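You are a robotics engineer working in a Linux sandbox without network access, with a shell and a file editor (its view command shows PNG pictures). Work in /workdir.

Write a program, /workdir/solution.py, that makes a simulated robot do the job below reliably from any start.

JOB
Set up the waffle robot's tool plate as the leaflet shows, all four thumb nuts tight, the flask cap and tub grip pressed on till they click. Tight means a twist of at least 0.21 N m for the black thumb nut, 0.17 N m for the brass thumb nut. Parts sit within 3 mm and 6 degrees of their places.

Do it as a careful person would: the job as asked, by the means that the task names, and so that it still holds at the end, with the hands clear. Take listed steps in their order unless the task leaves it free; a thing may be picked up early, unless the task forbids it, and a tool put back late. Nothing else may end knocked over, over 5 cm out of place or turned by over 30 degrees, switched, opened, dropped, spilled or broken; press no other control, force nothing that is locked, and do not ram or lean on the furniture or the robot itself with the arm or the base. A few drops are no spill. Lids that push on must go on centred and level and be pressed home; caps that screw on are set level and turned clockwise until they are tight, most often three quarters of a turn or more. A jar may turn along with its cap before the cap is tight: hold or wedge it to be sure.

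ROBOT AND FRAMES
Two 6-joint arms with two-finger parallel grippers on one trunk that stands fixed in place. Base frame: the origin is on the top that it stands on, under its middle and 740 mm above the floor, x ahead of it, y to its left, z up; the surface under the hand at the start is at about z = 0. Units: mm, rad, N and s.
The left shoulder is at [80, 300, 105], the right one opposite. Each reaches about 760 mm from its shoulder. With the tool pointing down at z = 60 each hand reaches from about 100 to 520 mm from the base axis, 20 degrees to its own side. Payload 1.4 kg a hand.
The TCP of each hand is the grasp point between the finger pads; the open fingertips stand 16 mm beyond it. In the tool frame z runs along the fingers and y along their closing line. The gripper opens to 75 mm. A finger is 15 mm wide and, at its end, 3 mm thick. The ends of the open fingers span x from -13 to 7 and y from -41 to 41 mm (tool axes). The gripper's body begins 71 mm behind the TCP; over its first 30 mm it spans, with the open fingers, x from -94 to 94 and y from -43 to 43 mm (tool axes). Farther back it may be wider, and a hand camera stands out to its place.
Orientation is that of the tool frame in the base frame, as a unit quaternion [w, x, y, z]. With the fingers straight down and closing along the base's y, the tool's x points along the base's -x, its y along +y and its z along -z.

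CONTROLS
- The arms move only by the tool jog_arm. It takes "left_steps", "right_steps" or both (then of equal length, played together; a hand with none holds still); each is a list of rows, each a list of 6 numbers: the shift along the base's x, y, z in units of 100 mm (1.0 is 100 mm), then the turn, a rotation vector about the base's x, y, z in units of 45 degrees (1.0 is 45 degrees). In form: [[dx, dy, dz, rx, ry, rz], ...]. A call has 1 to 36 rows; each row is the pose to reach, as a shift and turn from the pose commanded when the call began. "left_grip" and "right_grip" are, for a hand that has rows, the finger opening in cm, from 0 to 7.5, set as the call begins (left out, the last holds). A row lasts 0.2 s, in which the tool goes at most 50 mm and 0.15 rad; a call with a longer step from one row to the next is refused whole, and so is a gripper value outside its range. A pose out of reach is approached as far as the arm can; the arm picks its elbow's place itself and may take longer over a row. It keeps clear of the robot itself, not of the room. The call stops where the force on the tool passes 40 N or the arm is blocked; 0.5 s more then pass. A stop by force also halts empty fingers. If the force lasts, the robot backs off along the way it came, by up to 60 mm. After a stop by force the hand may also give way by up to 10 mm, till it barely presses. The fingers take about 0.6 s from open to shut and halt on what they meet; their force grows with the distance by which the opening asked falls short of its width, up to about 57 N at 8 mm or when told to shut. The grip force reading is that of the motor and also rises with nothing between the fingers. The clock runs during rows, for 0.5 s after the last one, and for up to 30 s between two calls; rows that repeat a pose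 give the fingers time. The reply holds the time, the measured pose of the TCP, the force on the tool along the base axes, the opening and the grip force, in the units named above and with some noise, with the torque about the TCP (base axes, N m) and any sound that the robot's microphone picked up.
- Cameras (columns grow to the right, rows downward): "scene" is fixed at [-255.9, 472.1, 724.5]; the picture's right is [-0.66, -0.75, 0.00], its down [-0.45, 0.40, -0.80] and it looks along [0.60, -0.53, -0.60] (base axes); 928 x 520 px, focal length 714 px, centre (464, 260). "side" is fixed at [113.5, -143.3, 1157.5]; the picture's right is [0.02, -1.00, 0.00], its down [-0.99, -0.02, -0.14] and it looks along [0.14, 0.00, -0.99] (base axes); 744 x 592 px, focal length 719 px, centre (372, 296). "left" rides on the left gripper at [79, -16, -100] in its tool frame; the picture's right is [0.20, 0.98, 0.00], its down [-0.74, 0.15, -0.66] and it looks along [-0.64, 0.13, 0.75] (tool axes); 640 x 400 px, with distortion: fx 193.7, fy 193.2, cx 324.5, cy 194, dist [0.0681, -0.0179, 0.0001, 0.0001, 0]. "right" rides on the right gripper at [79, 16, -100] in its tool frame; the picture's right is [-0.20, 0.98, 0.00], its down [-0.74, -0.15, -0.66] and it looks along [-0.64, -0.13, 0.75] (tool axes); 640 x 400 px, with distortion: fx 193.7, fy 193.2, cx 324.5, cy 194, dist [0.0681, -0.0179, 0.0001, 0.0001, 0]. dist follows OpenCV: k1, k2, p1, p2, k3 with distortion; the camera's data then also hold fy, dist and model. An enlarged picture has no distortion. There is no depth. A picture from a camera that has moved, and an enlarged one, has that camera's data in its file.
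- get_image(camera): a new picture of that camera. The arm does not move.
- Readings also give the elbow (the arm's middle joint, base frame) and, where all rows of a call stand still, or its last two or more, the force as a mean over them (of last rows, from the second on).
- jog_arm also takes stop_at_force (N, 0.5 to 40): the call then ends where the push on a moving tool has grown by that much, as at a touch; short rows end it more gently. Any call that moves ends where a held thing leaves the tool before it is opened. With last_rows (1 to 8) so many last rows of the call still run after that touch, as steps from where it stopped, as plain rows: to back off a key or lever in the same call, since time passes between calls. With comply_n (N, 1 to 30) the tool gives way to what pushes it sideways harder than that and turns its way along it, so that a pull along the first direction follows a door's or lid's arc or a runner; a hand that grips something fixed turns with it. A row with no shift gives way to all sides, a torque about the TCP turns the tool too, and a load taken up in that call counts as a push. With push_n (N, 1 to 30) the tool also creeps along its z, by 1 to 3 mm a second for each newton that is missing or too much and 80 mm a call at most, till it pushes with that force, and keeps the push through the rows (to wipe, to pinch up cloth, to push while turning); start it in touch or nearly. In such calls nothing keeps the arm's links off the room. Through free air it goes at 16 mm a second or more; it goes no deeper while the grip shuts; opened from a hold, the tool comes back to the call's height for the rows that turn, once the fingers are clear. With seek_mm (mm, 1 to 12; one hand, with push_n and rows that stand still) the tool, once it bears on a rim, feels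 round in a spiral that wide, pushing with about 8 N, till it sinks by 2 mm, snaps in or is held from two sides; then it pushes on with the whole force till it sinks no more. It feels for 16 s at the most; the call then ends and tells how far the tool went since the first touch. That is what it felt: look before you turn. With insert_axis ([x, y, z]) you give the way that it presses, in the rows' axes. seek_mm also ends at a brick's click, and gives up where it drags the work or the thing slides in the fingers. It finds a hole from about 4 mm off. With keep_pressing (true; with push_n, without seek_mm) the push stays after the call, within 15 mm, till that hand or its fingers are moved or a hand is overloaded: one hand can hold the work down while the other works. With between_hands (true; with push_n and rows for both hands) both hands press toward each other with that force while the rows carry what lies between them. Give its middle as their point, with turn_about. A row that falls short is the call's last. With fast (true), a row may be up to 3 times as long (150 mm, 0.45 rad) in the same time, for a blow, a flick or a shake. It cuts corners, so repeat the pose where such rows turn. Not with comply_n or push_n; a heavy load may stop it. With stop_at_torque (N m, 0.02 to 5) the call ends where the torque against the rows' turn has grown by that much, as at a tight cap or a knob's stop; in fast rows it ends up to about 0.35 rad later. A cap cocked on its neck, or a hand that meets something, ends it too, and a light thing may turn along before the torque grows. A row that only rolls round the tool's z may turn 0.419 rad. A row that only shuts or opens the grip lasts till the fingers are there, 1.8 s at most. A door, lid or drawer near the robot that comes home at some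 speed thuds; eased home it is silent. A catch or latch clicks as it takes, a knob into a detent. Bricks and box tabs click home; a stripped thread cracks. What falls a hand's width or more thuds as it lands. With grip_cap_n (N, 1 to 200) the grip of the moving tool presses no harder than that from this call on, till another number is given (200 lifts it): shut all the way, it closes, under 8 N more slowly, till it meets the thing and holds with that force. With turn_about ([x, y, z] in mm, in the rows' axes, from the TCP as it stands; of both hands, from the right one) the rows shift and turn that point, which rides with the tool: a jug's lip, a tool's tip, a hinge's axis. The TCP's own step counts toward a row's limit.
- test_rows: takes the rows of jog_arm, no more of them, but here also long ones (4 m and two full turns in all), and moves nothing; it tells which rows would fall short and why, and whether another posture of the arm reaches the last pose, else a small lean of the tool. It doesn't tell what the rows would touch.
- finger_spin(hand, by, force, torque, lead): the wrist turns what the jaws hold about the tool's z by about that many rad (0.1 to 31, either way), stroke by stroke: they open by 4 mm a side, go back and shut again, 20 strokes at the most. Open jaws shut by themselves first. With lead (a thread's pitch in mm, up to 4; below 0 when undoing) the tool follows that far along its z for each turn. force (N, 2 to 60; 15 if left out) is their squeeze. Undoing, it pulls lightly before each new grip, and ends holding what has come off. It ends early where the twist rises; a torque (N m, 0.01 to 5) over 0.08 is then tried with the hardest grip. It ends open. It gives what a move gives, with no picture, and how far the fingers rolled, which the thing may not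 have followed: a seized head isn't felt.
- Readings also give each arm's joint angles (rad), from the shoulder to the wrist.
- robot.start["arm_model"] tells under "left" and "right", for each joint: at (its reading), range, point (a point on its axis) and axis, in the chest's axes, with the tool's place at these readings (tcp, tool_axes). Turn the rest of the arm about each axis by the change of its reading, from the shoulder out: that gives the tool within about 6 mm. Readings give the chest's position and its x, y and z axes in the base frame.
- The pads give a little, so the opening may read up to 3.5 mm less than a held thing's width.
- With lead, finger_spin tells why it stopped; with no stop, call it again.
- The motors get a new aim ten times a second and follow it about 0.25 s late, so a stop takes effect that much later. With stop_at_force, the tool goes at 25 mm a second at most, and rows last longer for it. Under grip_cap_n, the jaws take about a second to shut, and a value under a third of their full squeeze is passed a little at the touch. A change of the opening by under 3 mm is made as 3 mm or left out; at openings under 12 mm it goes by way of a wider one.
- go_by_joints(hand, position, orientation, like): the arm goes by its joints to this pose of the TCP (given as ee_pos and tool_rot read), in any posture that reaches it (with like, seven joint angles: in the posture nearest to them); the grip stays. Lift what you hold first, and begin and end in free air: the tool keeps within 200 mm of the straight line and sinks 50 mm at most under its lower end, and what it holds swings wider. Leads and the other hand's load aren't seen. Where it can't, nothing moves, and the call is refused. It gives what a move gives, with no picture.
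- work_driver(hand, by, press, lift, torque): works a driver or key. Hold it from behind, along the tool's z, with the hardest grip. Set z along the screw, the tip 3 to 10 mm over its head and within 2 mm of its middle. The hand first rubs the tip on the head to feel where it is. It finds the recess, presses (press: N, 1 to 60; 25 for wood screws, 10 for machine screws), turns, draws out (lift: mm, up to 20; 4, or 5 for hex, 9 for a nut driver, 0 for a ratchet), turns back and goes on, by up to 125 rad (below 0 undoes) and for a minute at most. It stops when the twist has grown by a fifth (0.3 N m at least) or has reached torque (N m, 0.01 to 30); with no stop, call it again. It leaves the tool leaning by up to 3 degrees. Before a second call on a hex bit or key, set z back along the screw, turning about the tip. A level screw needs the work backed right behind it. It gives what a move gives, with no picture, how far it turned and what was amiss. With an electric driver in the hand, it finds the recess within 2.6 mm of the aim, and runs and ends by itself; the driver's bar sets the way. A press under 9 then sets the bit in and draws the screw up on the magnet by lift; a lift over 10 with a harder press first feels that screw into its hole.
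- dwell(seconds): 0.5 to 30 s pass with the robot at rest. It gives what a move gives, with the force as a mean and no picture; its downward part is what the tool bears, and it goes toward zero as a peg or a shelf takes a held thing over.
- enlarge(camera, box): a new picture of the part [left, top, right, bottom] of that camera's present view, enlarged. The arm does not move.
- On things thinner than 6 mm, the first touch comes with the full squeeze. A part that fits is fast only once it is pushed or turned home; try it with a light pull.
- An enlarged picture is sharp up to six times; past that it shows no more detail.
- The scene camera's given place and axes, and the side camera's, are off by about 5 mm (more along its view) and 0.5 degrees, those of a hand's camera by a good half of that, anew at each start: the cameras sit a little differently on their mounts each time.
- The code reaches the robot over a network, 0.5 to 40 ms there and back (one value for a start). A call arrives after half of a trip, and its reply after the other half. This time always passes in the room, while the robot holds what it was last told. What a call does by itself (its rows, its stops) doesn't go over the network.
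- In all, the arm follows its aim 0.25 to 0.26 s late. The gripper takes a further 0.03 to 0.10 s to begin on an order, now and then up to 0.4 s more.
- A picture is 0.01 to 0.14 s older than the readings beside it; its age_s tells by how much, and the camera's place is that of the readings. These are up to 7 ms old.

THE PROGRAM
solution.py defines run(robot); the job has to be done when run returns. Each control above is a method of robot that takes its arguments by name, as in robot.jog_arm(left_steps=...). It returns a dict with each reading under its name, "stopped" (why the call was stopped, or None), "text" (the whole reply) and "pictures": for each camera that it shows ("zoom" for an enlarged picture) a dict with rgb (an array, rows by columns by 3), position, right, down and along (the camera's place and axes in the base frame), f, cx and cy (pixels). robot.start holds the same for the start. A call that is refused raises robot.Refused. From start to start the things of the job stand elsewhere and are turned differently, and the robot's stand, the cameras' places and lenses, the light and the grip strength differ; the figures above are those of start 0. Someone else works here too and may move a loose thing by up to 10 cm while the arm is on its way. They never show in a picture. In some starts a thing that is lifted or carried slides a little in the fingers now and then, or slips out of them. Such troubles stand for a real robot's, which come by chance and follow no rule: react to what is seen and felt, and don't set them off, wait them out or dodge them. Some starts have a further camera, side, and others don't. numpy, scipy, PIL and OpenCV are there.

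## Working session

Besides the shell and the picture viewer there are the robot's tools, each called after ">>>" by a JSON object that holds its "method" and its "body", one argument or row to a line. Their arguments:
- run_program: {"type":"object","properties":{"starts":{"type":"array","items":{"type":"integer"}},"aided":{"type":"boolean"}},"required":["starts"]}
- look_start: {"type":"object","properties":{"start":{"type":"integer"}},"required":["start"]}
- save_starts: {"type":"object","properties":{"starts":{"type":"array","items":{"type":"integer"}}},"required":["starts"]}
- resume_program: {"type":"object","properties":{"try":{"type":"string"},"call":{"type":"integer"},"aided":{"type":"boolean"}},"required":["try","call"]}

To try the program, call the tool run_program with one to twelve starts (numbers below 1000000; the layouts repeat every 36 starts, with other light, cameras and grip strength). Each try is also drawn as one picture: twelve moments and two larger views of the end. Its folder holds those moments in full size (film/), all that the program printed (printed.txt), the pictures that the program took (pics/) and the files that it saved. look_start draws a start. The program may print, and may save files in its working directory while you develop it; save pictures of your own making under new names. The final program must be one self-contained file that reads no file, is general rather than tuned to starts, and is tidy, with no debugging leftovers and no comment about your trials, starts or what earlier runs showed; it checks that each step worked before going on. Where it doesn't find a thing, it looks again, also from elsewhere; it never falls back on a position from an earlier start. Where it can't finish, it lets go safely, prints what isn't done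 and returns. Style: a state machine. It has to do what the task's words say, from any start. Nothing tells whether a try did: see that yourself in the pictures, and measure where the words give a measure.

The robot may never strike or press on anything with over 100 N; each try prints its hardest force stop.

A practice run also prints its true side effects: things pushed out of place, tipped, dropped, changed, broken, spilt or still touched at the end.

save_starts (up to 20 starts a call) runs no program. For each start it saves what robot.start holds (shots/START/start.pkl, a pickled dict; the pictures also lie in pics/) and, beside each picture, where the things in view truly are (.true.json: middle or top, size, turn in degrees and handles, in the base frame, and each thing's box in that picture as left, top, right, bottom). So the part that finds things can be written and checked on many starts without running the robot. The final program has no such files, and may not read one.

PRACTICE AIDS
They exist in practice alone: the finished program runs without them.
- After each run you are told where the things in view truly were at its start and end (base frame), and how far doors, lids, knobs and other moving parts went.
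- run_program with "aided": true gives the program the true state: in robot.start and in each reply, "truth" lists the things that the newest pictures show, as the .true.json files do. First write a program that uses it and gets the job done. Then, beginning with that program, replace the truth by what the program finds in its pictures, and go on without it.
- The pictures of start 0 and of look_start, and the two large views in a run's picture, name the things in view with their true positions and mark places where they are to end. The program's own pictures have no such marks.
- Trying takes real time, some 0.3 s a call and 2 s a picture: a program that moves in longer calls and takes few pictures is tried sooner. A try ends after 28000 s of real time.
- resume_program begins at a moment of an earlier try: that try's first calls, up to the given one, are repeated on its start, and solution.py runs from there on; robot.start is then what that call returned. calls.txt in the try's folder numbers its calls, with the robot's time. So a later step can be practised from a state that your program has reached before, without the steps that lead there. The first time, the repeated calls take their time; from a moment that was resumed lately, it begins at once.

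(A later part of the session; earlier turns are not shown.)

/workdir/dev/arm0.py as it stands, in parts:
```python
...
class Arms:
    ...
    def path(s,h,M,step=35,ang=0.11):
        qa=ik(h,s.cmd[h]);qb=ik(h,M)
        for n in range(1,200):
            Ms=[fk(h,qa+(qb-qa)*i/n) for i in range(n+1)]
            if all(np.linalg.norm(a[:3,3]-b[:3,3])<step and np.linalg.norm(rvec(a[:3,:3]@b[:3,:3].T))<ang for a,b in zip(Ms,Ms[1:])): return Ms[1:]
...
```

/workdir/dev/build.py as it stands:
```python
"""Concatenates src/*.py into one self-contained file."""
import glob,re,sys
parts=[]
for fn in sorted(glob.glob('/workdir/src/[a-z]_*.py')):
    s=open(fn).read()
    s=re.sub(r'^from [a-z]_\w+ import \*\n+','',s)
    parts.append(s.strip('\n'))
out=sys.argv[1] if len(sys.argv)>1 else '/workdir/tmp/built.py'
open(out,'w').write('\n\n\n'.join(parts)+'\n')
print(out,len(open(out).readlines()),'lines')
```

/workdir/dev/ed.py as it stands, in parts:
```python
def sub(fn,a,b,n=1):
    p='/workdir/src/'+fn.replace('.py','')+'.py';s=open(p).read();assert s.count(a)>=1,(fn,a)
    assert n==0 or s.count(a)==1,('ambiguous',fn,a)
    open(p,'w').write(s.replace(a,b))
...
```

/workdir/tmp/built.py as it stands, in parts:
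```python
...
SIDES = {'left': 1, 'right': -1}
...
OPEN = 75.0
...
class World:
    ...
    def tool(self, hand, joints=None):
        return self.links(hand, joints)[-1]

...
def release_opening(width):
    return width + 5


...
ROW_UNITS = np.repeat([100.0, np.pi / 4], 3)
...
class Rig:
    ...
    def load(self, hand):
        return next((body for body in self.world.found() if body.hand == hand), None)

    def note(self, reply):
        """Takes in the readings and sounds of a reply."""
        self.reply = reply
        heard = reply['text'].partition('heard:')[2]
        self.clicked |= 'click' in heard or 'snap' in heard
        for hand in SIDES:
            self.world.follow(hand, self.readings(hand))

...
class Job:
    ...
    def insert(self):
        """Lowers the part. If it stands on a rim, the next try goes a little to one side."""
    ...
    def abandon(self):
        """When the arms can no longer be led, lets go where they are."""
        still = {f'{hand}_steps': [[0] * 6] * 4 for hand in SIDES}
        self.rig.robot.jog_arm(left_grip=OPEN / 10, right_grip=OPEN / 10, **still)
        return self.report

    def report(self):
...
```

```bash
cd /workdir && cat src/i_rig.py && cat dev/hooks.py
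```

```text
from h_planner import *

# --------------------------------------------------------------------------------------- rig

ROW_UNITS = np.repeat([100.0, np.pi / 4], 3)
DEAD_BANDS = np.array([0.05, 0.12, 0.1, 0.15, 0.19, 0.26]) * DEG
MOST_SAG = np.array([0.8, 1.0, 2.0, 1.2, 1.2, 2.0]) * DEG
PARK = (-60, -8, -18, -8, 0, 0)


class Slipped(Exception):
    """The load has left the fingers."""


class Blocked(Exception):
    """A move through what should be free air was stopped."""


def distorted(picture, rays):
    """The pixels of a camera at which rays (x / z and y / z) arrive."""
    k1, k2 = picture.get('dist', (0, 0))[:2]
    square = np.minimum((rays ** 2).sum(-1, keepdims=True), 3.5)
    return rays * (1 + k1 * square + k2 * square ** 2) * picture['f'] + (picture['cx'], picture['cy'])


def spaced(start, poses, fast):
    """The poses, with more between any two that lie too far apart for one row."""
    result = []
    for before, pose in zip([start, *poses], poses):
        twist = twist_between(before, pose)
        count = int(max(norm(twist[:3]) / 48, norm(twist[3:]) / 0.145) / (3 if fast else 1)) + 1
        result += [nudged(before, twist * (i + 1) / count) for i in range(count)]
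    return result


def rows_from(start, poses):
    """The rows of a call that leads from the commanded pose through these poses."""
    rows = np.array([twist_between(start, pose) for pose in poses])
    for before, row in zip(rows, rows[1:]):
        if row[3:] @ before[3:] < -4:
            row[3:] -= 2 * np.pi * unit(row[3:])
    return (rows / ROW_UNITS).tolist()


class Servo:
    """Leads an arm's commands so that its soft, sticky joints end at the readings asked for.

    Each joint trails its command by a sag and, along its way, by a dead band. Both are learnt.
    """

    def __init__(self, hand, pose):
        self.hand, self.command, self.ways = hand, pose, np.zeros(6)
        self.trails = np.c_[np.zeros(6), DEAD_BANDS]
        self.cov = np.array([np.diag([0.3 * DEG, 0.4 * band]) ** 2 for band in DEAD_BANDS])

    def lead(self, start, rows):
        """The poses to command for rows of joint readings."""
        poses = []
        for before, joints in zip([start, *rows], rows):
            self.ways = np.clip(self.ways + (joints - before) / (0.06 * DEG), -1, 1)
            self.cov[:, 0, 0] += (0.012 * DEG) ** 2 + (0.3 * DEG) ** 2 * norm(joints - before)
            poses.append(tool_pose(self.hand, joints + self.trails[:, 0] + self.trails[:, 1] * self.ways))
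        return poses

    def learn(self, joints):
        """Takes in the readings at the end of a move through free air."""
        shares = np.c_[np.ones(6), self.ways]
        misses = solve_joints(self.hand, self.command)[0] - joints - (shares * self.trails).sum(1)
        shared = np.einsum('jab,jb->ja', self.cov, shares)
        gains = shared / ((shared * shares).sum(1, keepdims=True) + (0.07 * DEG) ** 2)
        self.trails += gains * misses[:, None]
        self.trails[:, 0] = np.clip(self.trails[:, 0], -MOST_SAG, MOST_SAG)
        self.trails[:, 1] = np.clip(self.trails[:, 1], 0, 3 * DEAD_BANDS)
        self.cov -= gains[:, :, None] * shared[:, None]

    def restart(self, pose):
        """After a stop, the robot goes on from its measured pose."""
        self.command, self.ways = pose, np.zeros(6)
        self.cov[:, 0, 0] += (0.2 * DEG) ** 2


class Rig:
    """The robot's arms and cameras, kept in step with the world."""

    def __init__(self, robot):
        self.robot, self.reply, self.lenses = robot, robot.start, robot.start['pictures']
        self.fixed_cameras = [camera for camera in self.lenses if camera not in SIDES]
        self.servos = {hand: Servo(hand, read_pose(robot.start, hand)) for hand in SIDES}
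        self.shift_sums = {hand: 0.02 * np.eye(6, 7) for hand in SIDES}
        self.world = World(self.fixed_cameras, {hand: self.readings(hand) for hand in SIDES})
        self.fingers_seen, self.parked, self.clicked = set(), set(), False
        self.moving, self.goal = None, np.eye(4)  # the hand that moved last, and where it was bound

    def gap(self, hand):
        return self.reply[hand + '_finger_gap']

    def readings(self, hand):
        return solve_joints(hand, read_pose(self.reply, hand))[0]

    def load(self, hand):
        return next((body for body in self.world.found() if body.hand == hand), None)

    def note(self, reply):
        """Takes in the readings and sounds of a reply."""
        self.reply = reply
        heard = reply['text'].partition('heard:')[2]
        self.clicked |= 'click' in heard or 'snap' in heard
        for hand in SIDES:
            self.world.follow(hand, self.readings(hand))

    def play(self, hand, rows, touching=False, opening=None, **options):
        """Takes an arm through rows of joint readings. Tells whether it got to their end."""
        self.moving = hand
        self.parked.discard(hand)
        servo, start = self.servos[hand], self.world.joints[hand]
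        commands = spaced(servo.command, servo.lead(start, rows), options.get('fast'))
        if opening is not None:
            options[hand + '_grip'] = float(opening) / 10
            commands.insert(0, servo.command)
        for call in np.array_split(commands, (len(commands) + 35) // 36):
            options[hand + '_steps'] = rows_from(servo.command, call)
            self.note(self.robot.jog_arm(**options))
            servo.command, load = call[-1], self.load(hand)
            stopped = self.reply['stopped'] or 'out of reach' in self.reply['text']
            if stopped:
                servo.restart(read_pose(self.reply, hand))
            if load and self.gap(hand) < load.width - 6:
                raise Slipped
            if stopped and touching:
                return False
            if stopped:
                if not self.reply['stopped']:
                    self.retreat(hand, np.array([start, *rows]))
                raise Blocked
        if not touching:
            miss = norm((read_pose(self.reply, hand) - tool_pose(hand, rows[-1]))[:3, 3])
            if miss > 10 and norm(self.reply[hand + '_force']) > 12:
                raise Blocked
            servo.learn(self.readings(hand))
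        return True

    def retreat(self, hand, rows):
        """Goes back along rows that the arm could not follow to their end."""
        self.play(hand, rows[:max(norm(rows - self.world.joints[hand]).argmin(), 1)][::-1], True)

    def follow(self, hand, way, stride, sweep, **options):
        """Goes through a list of joint readings in rows of at most so many mm and rad."""
        way = np.r_[[self.world.joints[hand]], way]
        fine = np.vstack([np.linspace(start, end, int(abs(end - start).max() / 0.04) + 1, endpoint=False)
                          for start, end in zip(way, way[1:])] + [way[-1]])
        poses = [tool_pose(hand, joints) for joints in fine]
        twists = np.array([twist_between(*pair) for pair in zip(poses, poses[1:])])
        marks = np.r_[0, np.cumsum(np.maximum(norm(twists[:, :3]) / stride, norm(twists[:, 3:]) / sweep))]
        paces = np.ones(int(marks[-1]) + 1)
        if marks[-1] > 3 and stride > 15:
            paces = np.r_[0.3, 0.6, paces[2:], 0.6, 0.35, 0.15]
        rows = np.array([np.interp(np.cumsum(paces) / paces.sum() * marks[-1], marks, joint)
                         for joint in fine.T]).T
        return self.play(hand, rows, **options)

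    def trace(self, hand, poses, stride=8, sweep=0.08, **options):
        """Takes the tool through true poses that lie close together."""
        return self.follow(hand, [self.world.readings_for(hand, pose) for pose in poses], stride, sweep,
                           **options)

    def glide(self, hand, pose, stride=8, **options):
        return self.trace(hand, [pose], stride, **options)

    def settle(self, hand, pose, within):
        """Glides to a true pose and works off what the joints' friction leaves."""
        for _ in range(3):
            self.glide(hand, pose)
            error = twist_between(self.world.tool(hand), pose)
            if norm(error[:2]) < within and abs(error[2]) < 1.5 and norm(error[3:]) < 1.5 * within * DEG:
                break

    def rise(self, hand, height, **options):
        """Takes the tool straight up, leaning it where the arm needs that."""
        heights = np.linspace(0, height, int(height / 8) + 2)[1:]
        self.trace(hand, raised(self.world, hand, self.world.tool(hand)[None], heights)[0][0], **options)

    def make_room(self, hand):
        for other in SIDES:
            if other != hand:
                self.park(other)

    def can_swing(self, hand, joints, *onward):
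        """Asks the robot whether it has room for the way to new joint readings, and on to more."""
        self.make_room(hand)
        way = plan_way(self.world, hand, joints, OPEN, tallest(self.world.loose_parts()))
        way = [*way[np.linspace(0, len(way) - 1, 34 - len(onward)).astype(int)], *onward]
        rows = rows_from(self.servos[hand].command, [tool_pose(hand, each) for each in way])
        return 'would meet' not in self.robot.test_rows(**{hand + '_steps': rows})['text']

    def reaches(self, hand, pose, *onward):
        """Whether the robot has room for the tool to come down to a true pose, and on to more."""
        down = raised(self.world, hand, pose[None], [30, 15, 0])[1][0]
        return self.can_swing(hand, *down, *(self.world.readings_for(hand, each) for each in onward))

    def look_out(self, point, used=()):
        """Takes a hand to a good view of a point. Tells which hand."""
        for hand, joints in plan_lookouts(self.world, point, used)[:30]:
            if self.can_swing(hand, joints):
                self.swing(hand, joints)
                return hand
        raise Blocked

    def swing(self, hand, joints, floor=0.0):
        """Takes an arm over everything to new joint readings, with the other arm out of the way."""
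        self.make_room(hand)
        way = plan_way(self.world, hand, joints, self.gap(hand), floor)
        self.follow(hand, way, *((22, 0.11) if self.load(hand) else (32, 0.13)))

    def travel(self, hand, pose, above, floor=0.0):
        """Swings to a place straight over a true pose."""
        self.goal = pose
        self.swing(hand, raised(self.world, hand, pose[None], [above])[1][0, 0], floor)

    def descend(self, hand, pose, above, **options):
        """Comes straight down to a place over a true pose."""
        start = max((self.world.tool(hand) - pose)[2, 3], above)
        heights = np.linspace(start, above, int((start - above) / 10) + 2)[1:]
        self.trace(hand, raised(self.world, hand, pose[None], heights)[0][0], 14, **options)

    def park(self, hand):
        if hand not in self.parked:
            floor = tallest(self.world.loose_parts())
            way = plan_way(self.world, hand, posture(hand, PARK), self.gap(hand), floor)
            self.follow(hand, way, 36, 0.13)
            self.parked.add(hand)

    def open(self, hand, opening):
        self.play(hand, [], True, opening)

    def shut(self, hand, force):
        self.play(hand, [], True, 0, grip_cap_n=force)

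    def look(self, camera, points, focal=0.0):
        """A view of some points: one enlarged picture, or several for at least this focal length."""
        lens, world = self.lenses[camera], self.world
        size = np.array(lens['rgb'].shape[1::-1])
        pose = world.tool(camera) @ world.mount(camera) if camera in SIDES else picture_pose(lens)
        local = apply(inv(pose), points)
        rays = local[local[:, 2] > 25, :2] / local[local[:, 2] > 25, 2:]
        rays = rays[(abs(distorted(lens, rays) - size / 2) < size / 2).all(1)]
        if not len(rays):
            return None
        low, high = rays.min(0), rays.max(0)
        span = size / (focal or min(6 * lens['f'], *(size / (high - low + 1e-3))))
        counts = np.ceil((high - low) / span * 1.03 if focal else np.ones(2)).astype(int)
        whole = self.robot.get_image(camera=camera)['pictures'][camera] if counts.max() > 1 else None
        tiles = []
        for place in grid(*[np.linspace(0, 1, count) if count > 1 else [0.5] for count in counts]):
            start = low + (high - low - span) * place
            if ((rays >= start) & (rays <= start + span)).all(1).any():
                pixels = np.clip(distorted(lens, start + span * grid((0, 1), (0, 1))), 0, size)
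                box = [*pixels.min(0).tolist(), *pixels.max(0).tolist()]
                tiles.append(self.robot.enlarge(camera=camera, box=box)['pictures']['zoom'])
        return self._view(camera, stitch(whole, tiles) if whole else tiles[0])

    def _readings_at(self, view):
        """The joint readings at a picture, from its camera's place less a shift that is learnt.

        One part of that shift is fixed to the base and one to the tool.
        """
        tool, sums = view.given @ inv(camera_mount(view.camera)), self.shift_sums[view.camera]
        terms = np.c_[np.eye(3), tool[:3, :3]]
        sums += terms.T @ np.c_[terms, (read_pose(self.reply, view.camera) - tool)[:3, 3]]
        return solve_joints(view.camera, shift(*terms @ np.linalg.solve(sums[:, :6], sums[:, 6])) @ tool)[0]

    def _view(self, camera, picture):
        view, world = View(camera, picture), self.world
        if camera in SIDES:
            view.joints = self._readings_at(view)
            world.follow(camera, view.joints)
            wide_open = self.gap(camera) > OPEN - 1
            if camera not in self.fingers_seen and wide_open and world.observe_fingers(view):
                self.fingers_seen.add(camera)
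            back, half = inv(world.mount(camera)), self.gap(camera) / 2
            view.screens = [(PALM, back), *[(FINGERS[side], back @ shift(y=side * half)) for side in FINGERS]]
        world.aim(view)
        block_robot(view, {hand: world.links(hand) for hand in SIDES})
        return view
"""Development wrapper: logs calls, states and annotated views; supports resuming."""
import sys,os,time,pickle,json,traceback,copy,re
os.environ.setdefault('OMP_NUM_THREADS','1')
sys.path[:0]=['/workdir/src','/workdir/dev']
import j_job
from j_job import *
from data import draw
from PIL import Image
CFG=json.load(open('/workdir/dev/cfg.json'))
T0=time.time();LOG=None;N=[0];V=[0]
def log(*a):
    LOG.write('[%d|%ds] '%(N[0],time.time()-T0)+' '.join(str(x) for x in a)+'\n');LOG.flush()
def f(v,d=1): return '['+' '.join('%.*f'%(d,x) for x in v)+']'
def tw(t): return f(t[:3])+f(t[3:]/DEG)
STD=re.compile(r'^(t|(left|right)_[a-z_ ]+|chest [a-z]+|(left|right) joints allow.*):')
class Proxy:
    def __init__(s,r): s.r=r;s.start=r.start;s.Refused=r.Refused
    def __getattr__(s,n):
        if n.startswith('__'): raise AttributeError(n)
        def call(**k):
            N[0]+=1
            try: r=getattr(s.r,n)(**k)
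            except s.Refused as e: log('!! REFUSED',n,str(e)[:300]);raise
            if n not in('enlarge','get_image'):
                h=k.get('hand') or ('left' if 'left_steps' in k else 'right')
                extra=' | '.join(l for l in r['text'].split('\n') if l and not STD.match(l))
                o={a:(round(b,2) if isinstance(b,float) else b) for a,b in k.items() if not a.endswith('steps') and a!='hand'}
                rows=k.get(h+'_steps')
                if h+'_ee_pos' in r: log('   ',n[:6],h[0],len(rows) if rows else '',f(np.array(rows[-1][:3])*100) if rows else '',o or '','->',f(r[h+'_ee_pos']),'F',f(r[h+'_force'],0),'M',f(r[h+'_moment'],2),'gap',r[h+'_finger_gap'],r[h+'_gripper_force'],(r['stopped'] or '')[:90],extra[:60] if r['stopped'] else extra,'t%d'%r['t'])
                elif 'every row' not in r['text']: log('   ',n,r['text'][:400])
                if r.get('truth'): TRUTH[:]=r['truth']
            return r
        return call
TRUTH=[]
_obs=World.observe
class PW(pickle.Pickler):
    def persistent_id(s,o):
        if isinstance(o,Kind): return ('kind',o.name)
def observe(w,v):
    if V[0]<CFG.get('worlds',0):
        c,v.cache=v.cache,{}
        with open('w%03d.pkl'%(V[0]+1),'wb') as o: PW(o).dump((w,v))
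        v.cache=c
    S=_obs(w,v);V[0]+=1
    log('  view',V[0],v.camera,' '.join('%s %.2f'%(b.kind.name,s) for b,s in S.items()))
    if CFG.get('pics',1):
        im=draw(w,v,1);Image.fromarray(im).save('v%03d.jpg'%V[0],quality=85)
    if CFG.get('keep'): pickle.dump((v.camera,v.rgb,v.given,v.focal,v.centre,v.pose,v.screens and [m for _,m in v.screens],[(b.kind.name,w.pose(b),b.hand) for b in w.found()]),open('v%03d.pkl'%V[0],'wb'))
    J=JOB[0]
    if J.body is not None and J.move is not None and J.body.hand and J.steps: log('      held err',tw(twist_between(J.target(),w.pose(J.body))),'slide',tw(twist_between(inv(J.move.grasp),J.body.local)))
    return S
World.observe=observe
_abs=World._absorb
def absorb(w,v,b,fit,gate):
    r=_abs(w,v,b,fit,gate)
    if not r and fit.support>0.6: log('      gated',b.kind.name,'%.2f %d'%(fit.support,gate))
    return r
World._absorb=absorb
_play=Rig.play
RNG=[None];DROP=[0,0]
def play(rig,hand,rows,*a,**k):
    if DROP[0] and rig.load(hand) and len(rows)>5:
        DROP[0]=0;DROP[1]+=1;n=len(rows);b=rig.load(hand)
        i=RNG[0].integers(3,min(14,n-2)) if RNG[0].random()<0.5 else RNG[0].integers(3,n-2)
        if CFG.get('drop_at'): i=int(CFG['drop_at']*(n-3))
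        _play(rig,hand,rows[:i],True)
        log('!! DROP',b.kind.name,'row %d of %d at'%(i,n),f(rig.world.pose(b)[:3,3],0))
        w=b.width;b.width=0
        _play(rig,hand,rows[i:i+2],True,w+7);_play(rig,hand,[],True,0);b.width=w
        raise Slipped
    try: return _play(rig,hand,rows,*a,**k)
    finally:
        if len(rows): log('      at',f((read_pose(rig.reply,hand)-tool_pose(hand,rows[-1]))[:3,3]))
Rig.play=play
_add=Hunt.add
def add(h,v,places):
    t=time.time();r=_add(h,v,places);log('      hunt',h.kind.name,len(h.poses),'poses ->',None if r is None else f(r.pose[:3,3])+f(rotvec(r.pose)/DEG,0)+' %.2f %d %s'%(r.support,r.evidence,r.certain),'%ds'%(time.time()-t));return r
Hunt.add=add
LEFT=[17];JOB=[None];DROPPED=[]
class P(pickle.Pickler):
    def persistent_id(s,o):
        if isinstance(o,Kind): return ('kind',o.name)
        if isinstance(o,Proxy): return ('robot',)
        if isinstance(o,View): return ('none',)
        if isinstance(o,Grasps): return ('grasps',o.kind.name)
class U(pickle.Unpickler):
    def persistent_load(s,p):
        if p[0]=='robot': return s.robot
        if p[0]=='none': return None
        k=KINDS.get(p[1],OPEN_FINGERS)
        return k if p[0]=='kind' else Grasps(k)
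def save(J,name):
    with open('s%04d_%s.pkl'%(N[0],name),'wb') as o: P(o).dump((J,V[0]))
def wrap(name):
    fn=getattr(Job,name)
    def state(J,*a):
        if not a:
            with open('s%04d_%s.pkl'%(N[0],name),'wb') as o: P(o).dump((J,V[0])) if name in CFG.get('save',['choose','press','lose_load','search','put_back','back_off']) else None
            if not os.path.getsize(o.name): os.remove(o.name)
        m=J.move;info=''
        if name=='approach':
            T=J.grasp_pose();info='%s %s w%d+%d tilt %d skew %s at %s -> %s'%(J.body.kind.name,m.hand,m.width,m.opening-m.width,np.degrees(np.arcsin(-T[2,0])),'%d,%d'%tuple(np.round(m.skew/DEG)) if m.skew.any() else 0,f(J.body.local[:3,3],0),'final' if m.final else f(m.target[:3,3],0))
        if name=='audit': info=' '.join('%s %s %.1f'%(b.kind.name,f((b.local-J.goal(st))[:3,3]),b.kind.mismatch(b.local,J.goal(st))[1]/DEG) for st,b in J.done.items())
        if name=='finish': info=' '.join('%s %s %.1f'%(b.kind.name,f((b.local-J.goal(st))[:3,3]),b.kind.mismatch(b.local,J.goal(st))[1]/DEG) for st,b in J.done.items() if b.local is not None)
        if name=='choose' and J.steps:
            info='%s try %d missing %s'%(J.step.label,J.tries,[b.kind.name for b in J.world.missing()])
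            if J.step.label==CFG.get('stop') or CFG.get('steps') and len(J.steps)<=LEFT[0]-CFG['steps']: log('STOP');return None
        if name in('release','press','insert') and J.body.hand: info=tw(twist_between(J.target(),J.world.pose(J.body)))
        if name in('check','run_down','tighten','reach_nut'): info=f((J.body.local-J.goal())[:3,3])+' %.1f'%(J.body.kind.mismatch(J.body.local,J.goal())[1]/DEG)
        log(name.upper(),info)
        DROP[0]=0
        if name=='carry' and CFG.get('drop'):
            p=CFG['drop'] if not isinstance(CFG['drop'],dict) else CFG['drop'].get(J.body.kind.name,CFG['drop'].get('*',0))
            if J.body not in DROPPED and DROP[1]<CFG.get('most_drops',99):
                DROPPED.append(J.body);DROP[0]=RNG[0].random()<p
        try: r=fn(J,*a)
        except (Slipped,Blocked) as e: log('!!',type(e).__name__);raise
        return r
    def outer(J,*a):
        return state(J,*a)
    outer.__name__=name
    setattr(Job,name,outer)
src=open('/workdir/src/j_job.py').read()
STATES=re.findall(r'def (\w+)\(self\)',src[src.index('# -- the states'):])
for n in STATES:
    if n not in CFG.get('nolog',[]): wrap(n)
def run(robot):
    global LOG,T0
    LOG=open('log.txt','w');T0=time.time();N[0]=V[0]=0;R=Proxy(robot)
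    RNG[0]=np.random.default_rng(int(time.time()*1e3)+os.getpid());DROP[:]=0,0;DROPPED[:]=[]
    try:
        if CFG.get('resume') and robot.start.get('t',0)>0:
            if isinstance(CFG['resume'],list):
                def far(p):
                    u=U(open('/workdir/runs/'+p,'rb'));u.robot=R;r=u.load()[0].rig.reply
                    return sum(norm(np.array(r[h+'_ee_pos'])-robot.start[h+'_ee_pos']) for h in SIDES)+abs(r['t']-robot.start['t'])/20
                CFG['resume']=min(CFG['resume'],key=far);log('resume',CFG['resume'])
            u=U(open('/workdir/runs/'+CFG['resume'],'rb'));u.robot=R;J,V[0]=u.load();JOB[0]=J
            m=re.search(r's(\d+)_(\w+)\.pkl',CFG['resume']);N[0]=int(m[1]);first=getattr(J,CFG.get('state') or m[2])
            if J.move is not None and np.ndim(J.move.skew)==0: J.move.skew=np.array([J.move.skew,0])
            for o,d in ((J,dict(done={},audited=False,view=None,reseats=0,places=PLACES)),(J.world,dict(shunned=[])),(J.rig,dict(clicked=False,goal=np.eye(4),shift_sums={h:0.02*np.eye(6,7) for h in SIDES}))):
                for a,b in d.items(): o.__dict__.setdefault(a,b)
            J.done={next(x for x in STEPS if x.label==s.label):b for s,b in J.done.items()}
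            LEFT[0]=len(J.steps)
            if CFG.get('script'): exec(open(CFG['script']).read(),dict(globals(),J=J,R=R));return
            J.survey=first;J.run()
        else:
            J=JOB[0]=Job(R)
            if CFG.get('skip'): STEPS[:]=[s for s in STEPS if not any(k in s.label for k in CFG['skip'])]
            if CFG.get('script'): J.survey();exec(open(CFG['script']).read(),dict(globals(),J=J,R=R))
            else: J.run()
    except Exception: log(traceback.format_exc());print(traceback.format_exc()[-900:])
    import resource;print('real',round(time.time()-T0),'cpu',round(time.process_time()),'MB',resource.getrusage(0).ru_maxrss//1024)
```

```bash
cd /workdir && cat dev/ed.py && cat > tmp/e71.py <<'EOF'
import sys; sys.path.insert(0,'/workdir/dev')
from ed import *
sub('j_job', '''        """When the arms can no longer be led, lets go where they are."""
        still = {f'{hand}_steps': [[0] * 6] * 4 for hand in SIDES}
        self.rig.robot.jog_arm(left_grip=OPEN / 10, right_grip=OPEN / 10, **still)
        return self.report
''', '''        """When the arms can no longer be led, lowers a load until it touches, lets go and lifts off."""
        for hand in SIDES:
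            if self.rig.load(hand):
                height = (self.world.tool(hand) - self.refuge)[2, 3]
                self.rig.jog(hand, -max(height, 0), stop_at_force=12)
                self.rig.jog(hand, 0, **{hand + '_grip': release_opening(self.move.width) / 10})
            self.rig.jog(hand, 50)
        return self.report
''')
sub('i_rig', '''    def open(self, hand, opening):
''', '''    def jog(self, hand, height, **options):
        """Moves the tool up or down as the robot itself would, with no care for the joints' sag."""
        rows = np.linspace(np.zeros(6), np.r_[height * Z, 0, 0, 0] / ROW_UNITS, 20)
        self.note(self.robot.jog_arm(**{hand + '_steps': rows.tolist()}, **options))

    def open(self, hand, opening):
''')
EOF
python3 tmp/e71.py && python3 dev/build.py && python3 tmp/unused.py; awk 'length>110' tmp/built.py; grep -n "def release_opening" -A5 src/*.py; cat solution.py; ls runs/062_start189/*.pkl | head -40
```

```text
def sub(fn,a,b,n=1):
    p='/workdir/src/'+fn.replace('.py','')+'.py';s=open(p).read();assert s.count(a)>=1,(fn,a)
    assert n==0 or s.count(a)==1,('ambiguous',fn,a)
    open(p,'w').write(s.replace(a,b))
def between(fn,a,b,new):
    p='/workdir/src/'+fn.replace('.py','')+'.py';s=open(p).read();i=s.index(a);j=s.index(b,i) if b else len(s)
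    open(p,'w').write(s[:i]+new+s[j:])
/workdir/tmp/built.py 3053 lines
unused: []
dups []
src/h_planner.py:39:def release_opening(width):
src/h_planner.py-40-    return width + 5
src/h_planner.py-41-
src/h_planner.py-42-
src/h_planner.py-43-class Grasps:
src/h_planner.py-44-    """All the ways to hold one kind of part."""
import sys
sys.path.insert(0,'/workdir/dev')
from hooks import run
runs/062_start189/s0064_choose.pkl
runs/062_start189/s0091_choose.pkl
runs/062_start189/s0099_search.pkl
runs/062_start189/s0113_choose.pkl
runs/062_start189/s0140_choose.pkl
runs/062_start189/s0165_choose.pkl
runs/062_start189/s0193_choose.pkl
runs/062_start189/s0236_choose.pkl
runs/062_start189/s0258_choose.pkl
runs/062_start189/s0303_choose.pkl
runs/062_start189/s0326_choose.pkl
runs/062_start189/s0368_choose.pkl
runs/062_start189/s0392_choose.pkl
runs/062_start189/s0410_put_back.pkl
runs/062_start189/s0430_search.pkl
runs/062_start189/s0445_choose.pkl
runs/062_start189/s0476_choose.pkl
runs/062_start189/s0507_choose.pkl
runs/062_start189/s0566_choose.pkl
runs/062_start189/s0583_put_back.pkl
runs/062_start189/s0596_choose.pkl
runs/062_start189/s0654_back_off.pkl
runs/062_start189/s0655_put_back.pkl
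runs/062_start189/s0657_back_off.pkl
runs/062_start189/s0658_put_back.pkl
runs/062_start189/s0660_back_off.pkl
runs/062_start189/s0661_put_back.pkl
runs/062_start189/s0663_back_off.pkl
runs/062_start189/s0664_put_back.pkl
runs/062_start189/s0666_back_off.pkl
runs/062_start189/s0667_put_back.pkl
runs/062_start189/s0669_back_off.pkl
runs/062_start189/s0670_put_back.pkl
runs/062_start189/s0672_back_off.pkl
runs/062_start189/s0673_put_back.pkl
runs/062_start189/s0675_back_off.pkl
runs/062_start189/s0676_put_back.pkl
runs/062_start189/s0678_back_off.pkl
runs/062_start189/s0679_put_back.pkl
runs/062_start189/s0681_back_off.pkl
```

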